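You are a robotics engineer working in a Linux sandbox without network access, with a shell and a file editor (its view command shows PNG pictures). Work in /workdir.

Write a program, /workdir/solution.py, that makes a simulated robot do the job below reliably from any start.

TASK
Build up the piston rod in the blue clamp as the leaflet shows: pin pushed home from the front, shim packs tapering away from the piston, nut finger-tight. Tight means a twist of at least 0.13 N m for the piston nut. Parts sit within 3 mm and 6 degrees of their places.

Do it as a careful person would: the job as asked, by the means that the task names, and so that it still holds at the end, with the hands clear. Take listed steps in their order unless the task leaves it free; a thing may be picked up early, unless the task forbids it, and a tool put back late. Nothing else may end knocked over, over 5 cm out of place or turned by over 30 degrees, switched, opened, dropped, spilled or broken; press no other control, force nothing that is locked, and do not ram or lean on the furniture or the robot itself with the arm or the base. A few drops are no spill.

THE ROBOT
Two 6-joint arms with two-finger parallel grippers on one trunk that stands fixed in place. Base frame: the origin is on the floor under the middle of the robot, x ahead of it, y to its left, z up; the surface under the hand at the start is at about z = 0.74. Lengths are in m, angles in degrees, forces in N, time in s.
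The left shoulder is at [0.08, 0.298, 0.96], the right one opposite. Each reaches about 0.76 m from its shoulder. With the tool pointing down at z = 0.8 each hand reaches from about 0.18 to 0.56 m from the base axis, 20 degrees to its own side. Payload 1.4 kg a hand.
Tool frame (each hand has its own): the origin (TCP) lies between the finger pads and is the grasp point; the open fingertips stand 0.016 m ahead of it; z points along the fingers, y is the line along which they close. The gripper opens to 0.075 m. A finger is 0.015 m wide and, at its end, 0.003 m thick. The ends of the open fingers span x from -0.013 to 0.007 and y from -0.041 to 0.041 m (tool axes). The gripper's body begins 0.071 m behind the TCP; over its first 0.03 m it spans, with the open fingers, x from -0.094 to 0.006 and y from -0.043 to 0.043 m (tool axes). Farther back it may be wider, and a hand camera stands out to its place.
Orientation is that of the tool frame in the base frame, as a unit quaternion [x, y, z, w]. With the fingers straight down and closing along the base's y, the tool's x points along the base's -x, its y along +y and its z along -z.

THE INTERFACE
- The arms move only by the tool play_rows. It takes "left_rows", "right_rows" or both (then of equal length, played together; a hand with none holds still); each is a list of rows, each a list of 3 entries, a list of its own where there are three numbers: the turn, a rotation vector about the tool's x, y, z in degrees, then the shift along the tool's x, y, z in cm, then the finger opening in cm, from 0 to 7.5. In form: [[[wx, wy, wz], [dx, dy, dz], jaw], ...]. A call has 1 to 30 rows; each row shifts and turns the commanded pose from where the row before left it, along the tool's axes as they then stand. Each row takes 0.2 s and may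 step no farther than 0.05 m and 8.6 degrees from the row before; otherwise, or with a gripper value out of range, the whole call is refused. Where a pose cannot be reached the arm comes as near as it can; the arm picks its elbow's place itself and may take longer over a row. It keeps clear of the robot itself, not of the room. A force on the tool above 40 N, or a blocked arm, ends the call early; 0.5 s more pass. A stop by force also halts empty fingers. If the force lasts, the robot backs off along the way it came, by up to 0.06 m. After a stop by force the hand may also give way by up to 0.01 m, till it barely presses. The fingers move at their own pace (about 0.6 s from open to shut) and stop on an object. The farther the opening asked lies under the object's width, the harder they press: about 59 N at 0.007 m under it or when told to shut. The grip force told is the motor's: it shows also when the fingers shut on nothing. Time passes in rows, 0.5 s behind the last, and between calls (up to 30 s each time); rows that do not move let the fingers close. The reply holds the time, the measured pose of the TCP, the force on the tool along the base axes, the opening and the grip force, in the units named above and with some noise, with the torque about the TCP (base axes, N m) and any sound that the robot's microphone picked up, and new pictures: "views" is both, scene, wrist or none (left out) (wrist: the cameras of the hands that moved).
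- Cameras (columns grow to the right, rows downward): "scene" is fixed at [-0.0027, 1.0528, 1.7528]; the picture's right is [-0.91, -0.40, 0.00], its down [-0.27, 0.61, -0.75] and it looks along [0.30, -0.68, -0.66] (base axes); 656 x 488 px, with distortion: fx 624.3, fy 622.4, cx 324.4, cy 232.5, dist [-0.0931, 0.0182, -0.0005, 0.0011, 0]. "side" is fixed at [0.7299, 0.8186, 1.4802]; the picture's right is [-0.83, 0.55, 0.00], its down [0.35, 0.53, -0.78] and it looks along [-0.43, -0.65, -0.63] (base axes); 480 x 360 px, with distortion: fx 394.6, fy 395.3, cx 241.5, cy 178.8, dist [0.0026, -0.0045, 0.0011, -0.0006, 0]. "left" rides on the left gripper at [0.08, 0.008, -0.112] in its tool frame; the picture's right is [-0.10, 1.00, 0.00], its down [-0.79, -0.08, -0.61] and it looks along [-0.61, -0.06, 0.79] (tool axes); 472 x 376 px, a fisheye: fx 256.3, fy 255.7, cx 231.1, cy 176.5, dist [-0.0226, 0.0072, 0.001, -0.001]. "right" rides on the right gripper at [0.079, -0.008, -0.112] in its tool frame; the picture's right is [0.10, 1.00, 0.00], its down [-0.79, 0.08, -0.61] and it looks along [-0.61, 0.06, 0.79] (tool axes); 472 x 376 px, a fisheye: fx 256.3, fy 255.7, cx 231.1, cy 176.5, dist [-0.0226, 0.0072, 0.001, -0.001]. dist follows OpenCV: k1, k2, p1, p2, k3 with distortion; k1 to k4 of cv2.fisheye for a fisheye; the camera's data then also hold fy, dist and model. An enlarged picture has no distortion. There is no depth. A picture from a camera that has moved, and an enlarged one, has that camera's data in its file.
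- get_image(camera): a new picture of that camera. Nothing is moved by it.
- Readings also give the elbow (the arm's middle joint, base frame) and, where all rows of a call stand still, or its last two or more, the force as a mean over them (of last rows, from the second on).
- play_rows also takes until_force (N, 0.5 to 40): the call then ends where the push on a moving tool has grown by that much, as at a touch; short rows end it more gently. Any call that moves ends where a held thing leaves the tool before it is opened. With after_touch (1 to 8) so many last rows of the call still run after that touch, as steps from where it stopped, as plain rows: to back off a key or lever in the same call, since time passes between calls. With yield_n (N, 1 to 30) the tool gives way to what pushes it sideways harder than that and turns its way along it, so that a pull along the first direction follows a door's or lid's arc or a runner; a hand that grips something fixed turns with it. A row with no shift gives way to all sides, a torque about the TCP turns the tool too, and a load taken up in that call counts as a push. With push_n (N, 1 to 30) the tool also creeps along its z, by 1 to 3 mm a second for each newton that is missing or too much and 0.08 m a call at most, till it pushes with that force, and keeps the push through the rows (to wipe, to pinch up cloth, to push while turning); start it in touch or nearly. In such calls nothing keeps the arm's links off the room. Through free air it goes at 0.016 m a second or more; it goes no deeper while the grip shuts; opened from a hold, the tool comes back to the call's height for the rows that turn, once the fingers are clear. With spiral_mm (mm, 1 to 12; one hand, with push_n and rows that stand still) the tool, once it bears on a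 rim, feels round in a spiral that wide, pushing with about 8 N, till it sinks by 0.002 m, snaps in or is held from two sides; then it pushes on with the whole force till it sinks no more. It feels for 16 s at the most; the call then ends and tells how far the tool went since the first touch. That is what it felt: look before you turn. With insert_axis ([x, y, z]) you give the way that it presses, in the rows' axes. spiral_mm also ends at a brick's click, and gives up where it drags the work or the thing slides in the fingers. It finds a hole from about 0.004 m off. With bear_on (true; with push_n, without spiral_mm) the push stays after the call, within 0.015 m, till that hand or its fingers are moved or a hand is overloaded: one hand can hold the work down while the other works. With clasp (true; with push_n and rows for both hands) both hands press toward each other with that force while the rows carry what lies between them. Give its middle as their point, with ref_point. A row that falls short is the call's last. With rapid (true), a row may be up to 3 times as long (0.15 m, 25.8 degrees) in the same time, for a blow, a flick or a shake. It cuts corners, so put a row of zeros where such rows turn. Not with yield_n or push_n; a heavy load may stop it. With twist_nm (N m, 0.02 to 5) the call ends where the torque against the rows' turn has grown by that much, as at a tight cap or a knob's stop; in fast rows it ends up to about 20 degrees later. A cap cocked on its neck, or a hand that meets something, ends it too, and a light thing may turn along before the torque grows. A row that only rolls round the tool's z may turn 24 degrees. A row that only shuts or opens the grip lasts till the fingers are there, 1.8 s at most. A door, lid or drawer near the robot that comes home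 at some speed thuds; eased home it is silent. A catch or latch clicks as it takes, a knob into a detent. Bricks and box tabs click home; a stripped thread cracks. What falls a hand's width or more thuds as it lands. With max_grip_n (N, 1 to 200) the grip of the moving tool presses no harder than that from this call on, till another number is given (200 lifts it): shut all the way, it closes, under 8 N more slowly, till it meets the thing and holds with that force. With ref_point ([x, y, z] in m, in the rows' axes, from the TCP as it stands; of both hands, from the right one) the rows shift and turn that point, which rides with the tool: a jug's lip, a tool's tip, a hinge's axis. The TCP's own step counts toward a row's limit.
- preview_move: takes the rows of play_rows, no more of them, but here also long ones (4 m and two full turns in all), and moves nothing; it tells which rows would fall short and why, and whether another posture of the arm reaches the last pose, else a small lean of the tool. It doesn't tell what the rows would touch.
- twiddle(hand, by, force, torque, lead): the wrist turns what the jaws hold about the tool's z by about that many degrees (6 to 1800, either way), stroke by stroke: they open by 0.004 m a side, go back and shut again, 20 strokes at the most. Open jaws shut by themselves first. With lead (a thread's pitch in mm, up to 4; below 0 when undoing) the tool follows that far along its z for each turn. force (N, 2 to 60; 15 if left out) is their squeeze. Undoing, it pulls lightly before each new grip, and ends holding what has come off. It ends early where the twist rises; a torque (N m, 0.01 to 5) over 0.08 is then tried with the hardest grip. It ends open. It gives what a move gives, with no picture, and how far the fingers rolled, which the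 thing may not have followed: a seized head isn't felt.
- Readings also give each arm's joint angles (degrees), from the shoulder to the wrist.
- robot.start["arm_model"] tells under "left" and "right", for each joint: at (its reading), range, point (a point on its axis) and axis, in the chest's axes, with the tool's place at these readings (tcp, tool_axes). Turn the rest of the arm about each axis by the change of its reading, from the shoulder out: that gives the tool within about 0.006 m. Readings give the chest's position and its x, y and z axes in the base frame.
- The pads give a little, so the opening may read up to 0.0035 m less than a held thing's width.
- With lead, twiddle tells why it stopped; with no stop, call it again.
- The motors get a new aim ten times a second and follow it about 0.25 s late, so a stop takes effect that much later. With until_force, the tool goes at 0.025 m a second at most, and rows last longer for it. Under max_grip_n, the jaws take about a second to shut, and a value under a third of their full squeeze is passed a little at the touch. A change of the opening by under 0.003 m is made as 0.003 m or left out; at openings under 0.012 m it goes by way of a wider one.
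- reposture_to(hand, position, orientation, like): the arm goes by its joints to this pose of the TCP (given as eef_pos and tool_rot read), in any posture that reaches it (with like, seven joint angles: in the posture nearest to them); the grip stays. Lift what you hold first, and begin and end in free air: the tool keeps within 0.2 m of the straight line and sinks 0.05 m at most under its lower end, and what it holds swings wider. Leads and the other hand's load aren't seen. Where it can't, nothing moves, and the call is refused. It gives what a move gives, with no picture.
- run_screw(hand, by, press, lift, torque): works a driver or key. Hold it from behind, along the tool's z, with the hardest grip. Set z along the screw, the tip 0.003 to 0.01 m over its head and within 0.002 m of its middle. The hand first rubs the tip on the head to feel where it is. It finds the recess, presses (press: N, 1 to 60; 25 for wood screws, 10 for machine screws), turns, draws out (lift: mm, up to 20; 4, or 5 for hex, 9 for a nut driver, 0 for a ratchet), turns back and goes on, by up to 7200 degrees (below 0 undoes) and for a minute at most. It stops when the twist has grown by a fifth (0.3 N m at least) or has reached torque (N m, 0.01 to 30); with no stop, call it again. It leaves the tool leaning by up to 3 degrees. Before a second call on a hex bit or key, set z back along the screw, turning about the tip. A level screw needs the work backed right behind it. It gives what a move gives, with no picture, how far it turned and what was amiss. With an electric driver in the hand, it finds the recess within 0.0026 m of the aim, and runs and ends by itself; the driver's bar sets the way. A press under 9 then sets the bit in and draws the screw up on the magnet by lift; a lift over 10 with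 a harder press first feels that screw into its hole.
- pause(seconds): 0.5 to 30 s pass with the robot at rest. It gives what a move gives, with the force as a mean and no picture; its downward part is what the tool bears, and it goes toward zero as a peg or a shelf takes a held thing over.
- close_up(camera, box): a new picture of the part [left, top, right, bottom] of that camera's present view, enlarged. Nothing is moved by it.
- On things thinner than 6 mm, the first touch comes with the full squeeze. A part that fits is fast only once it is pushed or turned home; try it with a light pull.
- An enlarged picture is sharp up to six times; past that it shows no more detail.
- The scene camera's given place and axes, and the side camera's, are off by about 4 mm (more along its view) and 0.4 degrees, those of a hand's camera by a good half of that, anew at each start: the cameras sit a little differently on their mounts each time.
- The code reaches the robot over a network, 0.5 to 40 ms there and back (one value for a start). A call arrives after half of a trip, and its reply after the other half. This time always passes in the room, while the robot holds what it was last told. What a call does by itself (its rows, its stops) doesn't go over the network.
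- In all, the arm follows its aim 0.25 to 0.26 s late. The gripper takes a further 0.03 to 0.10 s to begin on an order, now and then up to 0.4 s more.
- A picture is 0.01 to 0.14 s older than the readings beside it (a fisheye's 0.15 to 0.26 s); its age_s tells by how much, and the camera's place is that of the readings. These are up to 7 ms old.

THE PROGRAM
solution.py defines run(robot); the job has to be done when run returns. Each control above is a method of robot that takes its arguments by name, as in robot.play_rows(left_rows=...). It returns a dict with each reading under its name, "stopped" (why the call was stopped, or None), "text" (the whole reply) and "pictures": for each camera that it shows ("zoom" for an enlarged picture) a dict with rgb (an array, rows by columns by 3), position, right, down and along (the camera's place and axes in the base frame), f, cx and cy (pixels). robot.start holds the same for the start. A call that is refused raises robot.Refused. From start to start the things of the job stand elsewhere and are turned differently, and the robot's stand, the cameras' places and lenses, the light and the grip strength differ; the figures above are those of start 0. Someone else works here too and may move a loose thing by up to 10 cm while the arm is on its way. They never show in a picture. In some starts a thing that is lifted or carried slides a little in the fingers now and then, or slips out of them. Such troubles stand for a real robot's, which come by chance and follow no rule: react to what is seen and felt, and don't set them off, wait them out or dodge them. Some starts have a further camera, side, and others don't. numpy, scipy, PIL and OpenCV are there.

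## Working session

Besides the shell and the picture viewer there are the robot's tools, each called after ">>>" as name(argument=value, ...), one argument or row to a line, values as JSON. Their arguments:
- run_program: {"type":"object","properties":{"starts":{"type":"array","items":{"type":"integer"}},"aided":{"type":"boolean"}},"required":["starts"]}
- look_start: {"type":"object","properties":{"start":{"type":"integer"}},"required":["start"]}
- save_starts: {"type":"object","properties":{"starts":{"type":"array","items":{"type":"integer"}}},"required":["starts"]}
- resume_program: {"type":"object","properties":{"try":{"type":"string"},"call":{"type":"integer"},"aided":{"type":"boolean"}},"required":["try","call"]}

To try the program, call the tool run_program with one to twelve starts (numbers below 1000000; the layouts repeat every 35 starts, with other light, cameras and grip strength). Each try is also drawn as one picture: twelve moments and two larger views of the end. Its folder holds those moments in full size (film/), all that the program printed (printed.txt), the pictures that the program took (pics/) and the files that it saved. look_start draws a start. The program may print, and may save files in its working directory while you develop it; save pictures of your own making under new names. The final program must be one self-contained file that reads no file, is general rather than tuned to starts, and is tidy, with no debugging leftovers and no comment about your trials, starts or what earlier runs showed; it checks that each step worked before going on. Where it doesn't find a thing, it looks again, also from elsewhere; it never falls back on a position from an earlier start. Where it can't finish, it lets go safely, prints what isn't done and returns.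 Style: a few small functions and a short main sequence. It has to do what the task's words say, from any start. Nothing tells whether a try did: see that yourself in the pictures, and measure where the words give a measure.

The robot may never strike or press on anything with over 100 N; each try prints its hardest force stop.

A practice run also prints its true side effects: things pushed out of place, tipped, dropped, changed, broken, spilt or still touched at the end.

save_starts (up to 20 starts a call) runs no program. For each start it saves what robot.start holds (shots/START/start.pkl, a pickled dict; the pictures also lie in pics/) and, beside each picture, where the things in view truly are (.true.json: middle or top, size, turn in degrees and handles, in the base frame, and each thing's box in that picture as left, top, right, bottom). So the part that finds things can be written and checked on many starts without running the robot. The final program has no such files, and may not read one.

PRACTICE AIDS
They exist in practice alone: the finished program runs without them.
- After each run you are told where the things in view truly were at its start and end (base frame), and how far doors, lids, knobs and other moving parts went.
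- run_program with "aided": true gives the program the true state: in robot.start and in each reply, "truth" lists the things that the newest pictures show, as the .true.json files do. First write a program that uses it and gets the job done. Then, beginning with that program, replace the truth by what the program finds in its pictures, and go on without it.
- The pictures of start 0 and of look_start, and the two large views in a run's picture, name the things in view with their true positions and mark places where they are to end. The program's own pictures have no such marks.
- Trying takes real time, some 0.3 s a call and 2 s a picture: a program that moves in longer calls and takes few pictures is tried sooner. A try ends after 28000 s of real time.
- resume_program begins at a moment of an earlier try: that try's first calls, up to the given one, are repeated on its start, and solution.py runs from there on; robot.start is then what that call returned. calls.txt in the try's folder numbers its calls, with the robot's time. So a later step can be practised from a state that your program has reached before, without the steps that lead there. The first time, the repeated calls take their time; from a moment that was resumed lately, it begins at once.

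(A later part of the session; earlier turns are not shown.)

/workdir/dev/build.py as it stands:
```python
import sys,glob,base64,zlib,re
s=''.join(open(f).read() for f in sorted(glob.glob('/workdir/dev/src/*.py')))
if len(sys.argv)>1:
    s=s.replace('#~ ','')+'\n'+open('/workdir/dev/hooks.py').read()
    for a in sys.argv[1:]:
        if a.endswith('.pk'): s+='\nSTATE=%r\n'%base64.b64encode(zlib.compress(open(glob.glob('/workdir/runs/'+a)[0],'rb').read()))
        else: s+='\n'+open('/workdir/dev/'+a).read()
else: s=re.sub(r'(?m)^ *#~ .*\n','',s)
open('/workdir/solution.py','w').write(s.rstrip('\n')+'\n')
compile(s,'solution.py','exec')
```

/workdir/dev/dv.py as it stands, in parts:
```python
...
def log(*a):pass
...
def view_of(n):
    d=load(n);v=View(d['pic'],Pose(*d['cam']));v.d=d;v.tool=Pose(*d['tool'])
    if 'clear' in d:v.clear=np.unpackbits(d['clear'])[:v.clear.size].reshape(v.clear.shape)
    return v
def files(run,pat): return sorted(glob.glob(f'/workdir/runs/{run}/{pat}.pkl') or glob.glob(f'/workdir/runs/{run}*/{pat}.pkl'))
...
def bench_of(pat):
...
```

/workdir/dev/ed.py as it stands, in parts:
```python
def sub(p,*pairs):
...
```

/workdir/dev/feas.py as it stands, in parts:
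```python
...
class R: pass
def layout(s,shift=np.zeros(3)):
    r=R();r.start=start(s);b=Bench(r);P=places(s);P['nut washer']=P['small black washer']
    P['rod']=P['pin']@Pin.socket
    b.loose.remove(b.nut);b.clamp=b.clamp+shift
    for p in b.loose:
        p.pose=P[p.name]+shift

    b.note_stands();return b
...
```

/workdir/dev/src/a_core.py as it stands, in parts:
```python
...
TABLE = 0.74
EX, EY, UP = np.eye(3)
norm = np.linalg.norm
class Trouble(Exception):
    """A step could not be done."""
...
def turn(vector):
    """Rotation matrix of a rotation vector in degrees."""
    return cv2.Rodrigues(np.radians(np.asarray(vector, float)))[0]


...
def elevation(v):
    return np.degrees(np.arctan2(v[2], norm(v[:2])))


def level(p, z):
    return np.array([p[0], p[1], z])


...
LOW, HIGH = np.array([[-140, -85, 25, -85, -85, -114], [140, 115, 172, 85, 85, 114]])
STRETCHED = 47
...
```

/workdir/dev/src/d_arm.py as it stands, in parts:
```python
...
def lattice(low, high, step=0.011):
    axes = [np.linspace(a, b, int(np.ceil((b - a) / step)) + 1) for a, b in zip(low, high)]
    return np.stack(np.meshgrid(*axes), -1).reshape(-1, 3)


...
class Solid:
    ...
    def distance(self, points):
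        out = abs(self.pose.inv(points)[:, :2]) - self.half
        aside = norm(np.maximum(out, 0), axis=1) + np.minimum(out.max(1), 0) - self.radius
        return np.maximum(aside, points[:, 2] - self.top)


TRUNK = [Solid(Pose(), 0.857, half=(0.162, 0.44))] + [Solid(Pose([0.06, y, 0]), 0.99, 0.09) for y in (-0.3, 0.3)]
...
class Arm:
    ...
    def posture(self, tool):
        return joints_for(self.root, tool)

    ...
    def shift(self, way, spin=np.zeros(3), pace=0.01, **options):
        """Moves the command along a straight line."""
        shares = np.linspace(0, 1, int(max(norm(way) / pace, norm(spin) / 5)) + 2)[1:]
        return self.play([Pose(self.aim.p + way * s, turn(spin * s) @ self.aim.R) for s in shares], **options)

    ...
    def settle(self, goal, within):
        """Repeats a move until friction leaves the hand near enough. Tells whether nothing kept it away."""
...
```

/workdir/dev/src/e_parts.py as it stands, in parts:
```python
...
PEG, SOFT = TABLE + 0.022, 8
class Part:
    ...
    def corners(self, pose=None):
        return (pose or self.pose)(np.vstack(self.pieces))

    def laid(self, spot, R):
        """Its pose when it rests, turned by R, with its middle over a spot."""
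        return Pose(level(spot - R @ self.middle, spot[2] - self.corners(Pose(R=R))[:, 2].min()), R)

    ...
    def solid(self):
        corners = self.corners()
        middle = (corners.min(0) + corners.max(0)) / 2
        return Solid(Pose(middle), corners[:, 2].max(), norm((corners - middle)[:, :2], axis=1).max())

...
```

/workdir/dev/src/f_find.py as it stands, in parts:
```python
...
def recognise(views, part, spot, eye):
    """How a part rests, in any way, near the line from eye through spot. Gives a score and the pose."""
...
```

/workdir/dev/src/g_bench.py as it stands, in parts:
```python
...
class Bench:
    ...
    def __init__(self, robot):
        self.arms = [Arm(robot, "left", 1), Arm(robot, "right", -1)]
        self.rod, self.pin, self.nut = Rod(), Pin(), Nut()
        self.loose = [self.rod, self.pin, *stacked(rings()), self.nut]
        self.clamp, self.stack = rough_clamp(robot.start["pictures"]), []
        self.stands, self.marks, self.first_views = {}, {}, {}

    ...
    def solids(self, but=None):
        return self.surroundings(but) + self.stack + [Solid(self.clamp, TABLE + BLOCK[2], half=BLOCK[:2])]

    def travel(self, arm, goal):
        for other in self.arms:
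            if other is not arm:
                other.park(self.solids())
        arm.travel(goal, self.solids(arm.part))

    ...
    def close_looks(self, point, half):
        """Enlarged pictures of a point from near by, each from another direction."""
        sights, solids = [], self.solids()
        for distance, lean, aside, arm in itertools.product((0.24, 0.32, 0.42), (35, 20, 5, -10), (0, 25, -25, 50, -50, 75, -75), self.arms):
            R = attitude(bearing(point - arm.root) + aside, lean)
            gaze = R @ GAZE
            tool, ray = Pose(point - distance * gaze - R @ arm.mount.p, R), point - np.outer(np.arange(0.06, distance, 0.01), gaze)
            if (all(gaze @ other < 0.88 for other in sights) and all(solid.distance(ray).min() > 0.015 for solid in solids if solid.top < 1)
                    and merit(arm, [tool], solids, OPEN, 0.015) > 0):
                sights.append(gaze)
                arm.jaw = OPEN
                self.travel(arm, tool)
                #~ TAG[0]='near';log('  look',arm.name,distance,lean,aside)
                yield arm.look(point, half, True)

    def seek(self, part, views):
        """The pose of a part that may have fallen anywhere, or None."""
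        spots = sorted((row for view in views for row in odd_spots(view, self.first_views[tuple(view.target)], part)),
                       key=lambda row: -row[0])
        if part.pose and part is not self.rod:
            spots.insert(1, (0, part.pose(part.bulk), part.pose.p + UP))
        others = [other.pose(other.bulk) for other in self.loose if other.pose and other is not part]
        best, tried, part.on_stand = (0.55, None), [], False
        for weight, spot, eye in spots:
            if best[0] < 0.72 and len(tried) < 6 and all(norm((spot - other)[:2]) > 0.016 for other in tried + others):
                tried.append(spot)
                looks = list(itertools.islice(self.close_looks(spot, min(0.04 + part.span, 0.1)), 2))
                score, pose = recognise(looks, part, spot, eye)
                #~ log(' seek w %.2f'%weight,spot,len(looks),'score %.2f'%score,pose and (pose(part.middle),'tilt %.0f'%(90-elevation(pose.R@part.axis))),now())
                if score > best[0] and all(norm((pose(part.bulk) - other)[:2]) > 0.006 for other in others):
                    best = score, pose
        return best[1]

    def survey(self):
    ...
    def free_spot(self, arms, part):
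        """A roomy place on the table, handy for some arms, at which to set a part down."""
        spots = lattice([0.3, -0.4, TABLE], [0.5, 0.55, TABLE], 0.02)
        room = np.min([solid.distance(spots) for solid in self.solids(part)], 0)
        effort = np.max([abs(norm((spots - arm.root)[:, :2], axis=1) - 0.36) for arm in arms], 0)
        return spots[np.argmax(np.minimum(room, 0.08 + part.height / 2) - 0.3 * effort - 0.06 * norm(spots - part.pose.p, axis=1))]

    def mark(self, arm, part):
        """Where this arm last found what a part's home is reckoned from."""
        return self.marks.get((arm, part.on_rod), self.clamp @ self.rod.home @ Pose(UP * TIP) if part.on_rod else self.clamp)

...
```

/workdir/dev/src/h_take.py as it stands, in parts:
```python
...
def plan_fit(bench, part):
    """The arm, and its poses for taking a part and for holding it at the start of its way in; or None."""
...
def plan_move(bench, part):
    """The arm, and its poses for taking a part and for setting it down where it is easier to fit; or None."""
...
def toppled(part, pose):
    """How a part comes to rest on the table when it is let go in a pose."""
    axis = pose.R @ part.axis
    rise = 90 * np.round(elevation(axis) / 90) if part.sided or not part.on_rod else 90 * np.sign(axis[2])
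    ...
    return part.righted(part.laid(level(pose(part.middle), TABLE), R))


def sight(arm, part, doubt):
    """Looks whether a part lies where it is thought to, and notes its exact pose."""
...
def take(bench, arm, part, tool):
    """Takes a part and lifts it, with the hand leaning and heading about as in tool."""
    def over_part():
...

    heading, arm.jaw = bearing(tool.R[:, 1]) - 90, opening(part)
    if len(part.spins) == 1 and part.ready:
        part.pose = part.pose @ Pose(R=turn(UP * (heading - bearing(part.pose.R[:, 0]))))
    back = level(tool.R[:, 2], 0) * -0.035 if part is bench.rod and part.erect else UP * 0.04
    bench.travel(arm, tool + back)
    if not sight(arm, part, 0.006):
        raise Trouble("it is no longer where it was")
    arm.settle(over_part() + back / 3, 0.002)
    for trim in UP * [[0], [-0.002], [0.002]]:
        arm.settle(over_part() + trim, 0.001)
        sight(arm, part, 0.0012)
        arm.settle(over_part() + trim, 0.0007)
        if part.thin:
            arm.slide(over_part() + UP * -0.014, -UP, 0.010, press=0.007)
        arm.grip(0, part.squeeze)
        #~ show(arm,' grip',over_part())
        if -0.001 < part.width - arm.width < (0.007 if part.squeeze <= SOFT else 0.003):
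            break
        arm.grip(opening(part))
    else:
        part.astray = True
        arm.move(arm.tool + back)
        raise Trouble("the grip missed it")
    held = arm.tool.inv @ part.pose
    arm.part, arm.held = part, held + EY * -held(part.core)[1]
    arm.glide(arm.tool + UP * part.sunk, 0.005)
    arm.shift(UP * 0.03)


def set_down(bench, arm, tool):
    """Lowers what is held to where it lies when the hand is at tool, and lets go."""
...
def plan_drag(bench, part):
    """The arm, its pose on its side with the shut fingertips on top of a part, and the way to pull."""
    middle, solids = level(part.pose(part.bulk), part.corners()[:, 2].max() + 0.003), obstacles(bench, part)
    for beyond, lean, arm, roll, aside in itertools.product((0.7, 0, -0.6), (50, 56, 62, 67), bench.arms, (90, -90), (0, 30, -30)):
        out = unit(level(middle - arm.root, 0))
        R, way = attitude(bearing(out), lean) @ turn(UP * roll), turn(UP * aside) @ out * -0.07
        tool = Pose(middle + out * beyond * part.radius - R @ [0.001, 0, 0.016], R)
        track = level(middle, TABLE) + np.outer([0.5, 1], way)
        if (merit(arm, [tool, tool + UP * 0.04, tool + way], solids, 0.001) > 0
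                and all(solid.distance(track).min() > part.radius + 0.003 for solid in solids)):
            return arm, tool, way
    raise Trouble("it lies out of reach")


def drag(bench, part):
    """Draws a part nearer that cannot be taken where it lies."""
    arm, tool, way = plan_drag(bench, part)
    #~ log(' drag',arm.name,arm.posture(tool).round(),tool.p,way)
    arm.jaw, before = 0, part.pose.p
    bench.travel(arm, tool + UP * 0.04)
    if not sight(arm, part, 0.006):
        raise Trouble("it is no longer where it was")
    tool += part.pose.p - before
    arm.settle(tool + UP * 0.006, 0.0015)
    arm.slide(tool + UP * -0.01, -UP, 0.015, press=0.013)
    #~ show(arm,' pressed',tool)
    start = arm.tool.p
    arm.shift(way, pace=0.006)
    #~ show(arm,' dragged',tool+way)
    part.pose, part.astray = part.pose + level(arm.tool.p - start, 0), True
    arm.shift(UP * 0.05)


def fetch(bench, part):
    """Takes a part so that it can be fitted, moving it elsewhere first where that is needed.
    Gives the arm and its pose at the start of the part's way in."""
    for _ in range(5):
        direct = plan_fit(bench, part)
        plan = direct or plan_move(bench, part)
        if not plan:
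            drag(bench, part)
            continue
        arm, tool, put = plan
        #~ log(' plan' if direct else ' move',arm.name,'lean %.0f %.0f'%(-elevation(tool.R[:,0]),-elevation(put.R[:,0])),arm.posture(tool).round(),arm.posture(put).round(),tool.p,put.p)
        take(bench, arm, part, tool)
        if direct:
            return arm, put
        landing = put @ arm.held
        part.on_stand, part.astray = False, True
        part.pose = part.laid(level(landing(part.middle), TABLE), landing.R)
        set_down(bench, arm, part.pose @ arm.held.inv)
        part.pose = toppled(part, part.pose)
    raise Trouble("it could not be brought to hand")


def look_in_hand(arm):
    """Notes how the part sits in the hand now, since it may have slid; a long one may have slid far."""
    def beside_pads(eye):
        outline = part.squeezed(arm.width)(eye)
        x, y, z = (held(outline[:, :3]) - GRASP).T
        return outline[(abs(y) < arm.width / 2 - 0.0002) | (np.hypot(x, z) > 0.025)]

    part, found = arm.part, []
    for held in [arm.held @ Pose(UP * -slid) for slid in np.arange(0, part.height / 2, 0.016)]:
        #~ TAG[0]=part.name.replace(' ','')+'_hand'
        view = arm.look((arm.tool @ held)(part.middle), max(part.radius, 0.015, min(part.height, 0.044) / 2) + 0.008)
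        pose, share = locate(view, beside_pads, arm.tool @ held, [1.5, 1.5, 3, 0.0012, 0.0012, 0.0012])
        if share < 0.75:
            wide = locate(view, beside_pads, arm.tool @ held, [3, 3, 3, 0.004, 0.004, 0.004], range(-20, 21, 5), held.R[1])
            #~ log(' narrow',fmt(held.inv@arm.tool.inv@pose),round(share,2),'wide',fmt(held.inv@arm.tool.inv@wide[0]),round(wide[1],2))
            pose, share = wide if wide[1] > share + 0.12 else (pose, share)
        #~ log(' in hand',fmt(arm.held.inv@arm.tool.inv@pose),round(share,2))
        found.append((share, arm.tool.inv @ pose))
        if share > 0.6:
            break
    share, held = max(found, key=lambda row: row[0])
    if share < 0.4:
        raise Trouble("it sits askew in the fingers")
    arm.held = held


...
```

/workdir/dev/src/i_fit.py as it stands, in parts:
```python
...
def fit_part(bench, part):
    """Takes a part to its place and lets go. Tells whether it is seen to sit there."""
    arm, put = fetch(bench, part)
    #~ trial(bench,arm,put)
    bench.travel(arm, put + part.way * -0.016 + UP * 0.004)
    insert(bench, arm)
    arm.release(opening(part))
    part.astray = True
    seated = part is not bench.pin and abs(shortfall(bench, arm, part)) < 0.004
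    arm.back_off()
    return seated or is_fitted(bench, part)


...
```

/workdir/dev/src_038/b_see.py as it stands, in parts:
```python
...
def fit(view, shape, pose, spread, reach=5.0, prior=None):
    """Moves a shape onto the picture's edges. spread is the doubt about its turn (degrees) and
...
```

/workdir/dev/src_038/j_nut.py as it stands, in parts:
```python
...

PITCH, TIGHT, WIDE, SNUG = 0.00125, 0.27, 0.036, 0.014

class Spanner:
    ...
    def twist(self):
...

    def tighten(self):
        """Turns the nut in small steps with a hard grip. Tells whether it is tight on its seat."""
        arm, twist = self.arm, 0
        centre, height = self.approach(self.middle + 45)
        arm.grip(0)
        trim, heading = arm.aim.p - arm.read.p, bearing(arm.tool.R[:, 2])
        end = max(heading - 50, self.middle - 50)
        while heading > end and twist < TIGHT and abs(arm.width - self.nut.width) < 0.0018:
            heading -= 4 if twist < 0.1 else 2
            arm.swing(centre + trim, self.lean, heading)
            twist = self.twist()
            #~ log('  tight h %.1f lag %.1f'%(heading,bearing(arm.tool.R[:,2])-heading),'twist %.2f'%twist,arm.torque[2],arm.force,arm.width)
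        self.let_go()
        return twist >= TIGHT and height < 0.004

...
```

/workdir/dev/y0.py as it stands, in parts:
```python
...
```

```bash
cd /workdir/dev; cp -r src src_040; python3 - <<'E'
from ed import sub
sub('g_bench.py',
("        self.stands, self.marks, self.first_views = {}, {}, {}","        self.stands, self.marks, self.first_views, self.blanks = {}, {}, {}, []"),
("""        sights, solids = [], self.solids()
""","""        sights, solids = [], self.solids()
        screens = [solid for solid in solids + TRUNK if solid.top < 1]
"""),
("all(solid.distance(ray).min() > 0.015 for solid in solids if solid.top < 1)","all(solid.distance(ray).min() > 0.015 for solid in screens)"),
("""        \"\"\"The pose of a part that may have fallen anywhere, or None.\"\"\"
""","""        \"\"\"The pose of a part that may have fallen anywhere, or None. Spots known to be blank are tried last.\"\"\"
"""),
("                       key=lambda row: -row[0])","                       key=lambda row: -row[0] * 0.5 ** sum(norm((row[1] - blank)[:2]) < 0.018 for blank in self.blanks))"),
("""                    best = score, pose
        return best[1]""","""                    best = score, pose
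        self.blanks += tried
        return best[1]"""),
("        spots = lattice([0.3, -0.4, TABLE], [0.5, 0.55, TABLE], 0.02)","        x, y, _ = self.clamp.p\n        spots = lattice([max(x - 0.15, 0.3), y - 0.42, TABLE], [x + 0.06, y + 0.44, TABLE], 0.02)"),
("    def mark(self, arm, part):",'''    def neighbours(self, part):
        """The other parts that lie on the table close beside one."""
        return [other for other in self.loose if other is not part and other.pose and not other.on_stand
                and other.solid().distance(part.corners()).min() < 0.025]

    def mark(self, arm, part):'''))
sub('h_take.py',
("""    for trim in UP * [[0], [-0.002], [0.002]]:
        arm.settle(over_part() + trim, 0.001)
        sight(arm, part, 0.0012)
""","""    for trim, doubt in zip(UP * [[0], [-0.002], [0.002]], (0.0012, 0.004, 0.004)):
        arm.settle(over_part() + trim, 0.001)
        sight(arm, part, doubt)
"""),
("(0.007 if part.squeeze <= SOFT else 0.003)","(0.007 if part.squeeze <= SOFT else 0.00155 if part.thin else 0.003)"),
("    held = arm.tool.inv @ part.pose\n","    bench.blanks.append(part.pose(part.bulk))\n    held = arm.tool.inv @ part.pose\n"),
("""    arm.shift(UP * 0.05)

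""","""    arm.shift(UP * 0.05)
    sight(arm, part, 0.012)

"""),
("turn(UP * aside) @ out * -0.07","turn(UP * aside) @ out * -0.08"),
(("def fetch(bench, part):","def look_in_hand"),'''def relocate(bench, part):
    """Sets a part down where it is easier to fit. Tells whether there was a way to do so."""
    plan = plan_move(bench, part)
    if plan:
        arm, tool, put = plan
        #~ log(' move',part.name,arm.name,'lean %.0f %.0f'%(-elevation(tool.R[:,0]),-elevation(put.R[:,0])),arm.posture(tool).round(),arm.posture(put).round(),tool.p,put.p)
        take(bench, arm, part, tool)
        landing = put @ arm.held
        part.on_stand, part.astray = False, True
        part.pose = part.laid(level(landing(part.middle), TABLE), landing.R)
        set_down(bench, arm, part.pose @ arm.held.inv)
        part.pose = toppled(part, part.pose)
    return bool(plan)


def fetch(bench, part):
    """Takes a part so that it can be fitted; where needed, it or a neighbour in the way is moved first.
    Gives the arm, and the part's pose at the start of its way in."""
    for _ in range(6):
        plan = plan_fit(bench, part)
        if plan:
            arm, tool, put = plan
            #~ log(' plan',arm.name,'lean %.0f %.0f'%(-elevation(tool.R[:,0]),-elevation(put.R[:,0])),arm.posture(tool).round(),arm.posture(put).round(),tool.p,put.p)
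            start = put @ tool.inv @ part.pose
            take(bench, arm, part, tool)
            return arm, put
        if not any(relocate(bench, other) for other in [part] + bench.neighbours(part)):
            drag(bench, part)
    raise Trouble("it could not be brought to hand")


'''.replace("            start = put @ tool.inv @ part.pose\n","").replace("and the part's pose at the start of its way in","and its pose at the start of the part's way in")),
("np.arange(0, part.height / 2, 0.016)","np.arange(0, part.height / 4, 0.016)"))
sub('i_fit.py',
("""    bench.travel(arm, put + part.way * -0.016 + UP * 0.004)
""","""    ahead, held = put + part.way * -0.016 + UP * 0.004, arm.held
    if part is bench.rod:
        bench.travel(arm, ahead + UP * 0.045)
        look_in_hand(arm)
    bench.travel(arm, ahead @ held @ arm.held.inv)
"""))
sub('j_nut.py',
("PITCH, TIGHT, WIDE, SNUG = 0.00125, 0.27, 0.036, 0.014","PITCH, WIDE, SNUG = 0.00125, 0.036, 0.014\nTIGHT, FIRM = 0.27, 0.38  # N m as read, which includes the joints' friction"),
("twist < TIGHT and abs","twist < FIRM and abs"),
("            twist = self.twist()\n","            twist = max(twist, self.twist())\n"),
("'twist %.2f'%twist","'twist %.2f'%self.twist()"))
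E
cat feas.py; cat > t_nb.py <<'E'
from dv import *
b=bench_of('040_start15/state_seek218.pk');b.blanks=[];pin=b.loose[0]
vs=[view_of(f) for f in files('040_start15','022[15]_near')]
sc,pin.pose=recognise(vs,pin,np.array([.331,.1843,.75]),np.array([.3,.18,1.1]));pin.on_stand=False;print(sc,pin.pose.p,pin.pose.R[:,0])
for p in [pin]+b.neighbours(pin):
    t=time.time();m=plan_move(b,p);print(p.name,p.pose.p,m and (m[0].name,m[0].posture(m[1]).round(),m[2].p),time.time()-t)
E
python3 t_nb.py
```

```text
from t_tiles import *
import json
C=json.load(open('clamps.json'))
class R: pass
def layout(s,shift=np.zeros(3)):
    r=R();r.start=start(s);b=Bench(r);P=places(s);P['nut washer']=P['small black washer']
    P['rod']=P['pin']@Pin.socket
    b.loose.remove(b.nut);b.clamp=b.clamp+shift
    for p in b.loose:
        p.pose=P[p.name]+shift

    b.note_stands();return b
ln=lambda t:round(-elevation(t.R[:,0]))
def steps(b,p):
    o=''
    for k in range(4):
        d=plan_fit(b,p)
        if d:return o+d[0].name[0]+('%d'%ln(d[2]) if ln(d[2])!=45 else '')
        try:a,tk,put=plan_move(b,p)
        except TypeError:return o+'%s:NONE(%.2f,%.2f)'%(p.name,*p.pose.p[:2])
        o+='[%s %s%d>%d]'%(p.name if not k else '',a.name[0],ln(tk),ln(put));L=put@tk.inv@p.pose;p.on_stand=False;p.pose=toppled(p,L)
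    return o+'LOOP'
if __name__=='__main__':
  for s in map(int,sys.argv[1:]):
    b=layout(s,np.array([-.008,0,0]));out=[];t=time.time()
    for p in list(b.loose):
        out.append(steps(b,p));b.note_fitted(p)
    print(s,b.clamp.p[:2],' '.join(out),'t %.0f'%(time.time()-t),flush=True)
0.7923328976514118 [0.3467 0.1868 0.7512] [0.979  0.2038 0.0064]
pin [0.3467 0.1868 0.7512] None 3.319692611694336
spring [0.3472 0.1626 0.74  ] ('left', array([-25.,  26., 126.,  20., -13.,  59.]), array([ 0.2996, -0.0373,  0.7632])) 7.062422752380371
```

```bash
cd /workdir/dev; cat > t_rodhigh.py <<'E'
from feas import *
for s in range(35):
    b=layout(s,np.array([-.008,0,0]));d=plan_fit(b,b.rod)
    if not d:print(s,'NONE');continue
    a,tk,put=d;q=a.posture(put+UP*.065);m=min((q-LOW).min(),(HIGH-q).min(),q[2]-STRETCHED)
    if m<12:print(s,a.name,q.round(),round(m))
E
python3 t_rodhigh.py; (timeout 560 python3 feas.py $(seq 0 17) > /workdir/tmp/f1.txt &  timeout 560 python3 feas.py $(seq 18 34) > /workdir/tmp/f2.txt; wait); cat /workdir/tmp/f1.txt /workdir/tmp/f2.txt | grep -E '\[[a-z]|NONE|LOOP' | cut -c1-220
```

```text
2 [0.518 0.133] l57 l38 l l [end cover r52>45]l l50 l l l l r56 l r56 l l l r56 l t 9
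6 [0.38  0.031] l57 l19 l l r l l l r [spring collar l-35>-35]l r r l50 r l l r l t 15
13 [0.425 0.079] l57 l22 r l r [seal head l-25>-25]l r l r r r r r r r l r l t 11
14 [0.512 0.043] l57 l38 l l l l l l spring:NONE(0.74,0.21) l r r l l l l r l t 6
15 [0.371 0.082] l57 l19 l r r l r l r l r l r [piston l-25>-25]l l l l l t 14
16 [0.515 0.088] l57 l38 r50 [bump rubber l52>45]l l l l l l spring collar:NONE(0.78,0.35) r50 r50 r50 l r50 l r50 r50 t 11
20 [0.365 0.079] l57 l19 l [bump rubber l-25>-25]l r l [rod seal l-25>-25]l l l l l r40 l l r l r l t 25
```

```bash
cd /workdir
python3 dev/build.py y0.py; python3 -m py_compile solution.py; wc -l solution.py; df -h . | tail -1
```

```text
1860 solution.py
/dev/vda        252G  8.2G   74G  11% /
```

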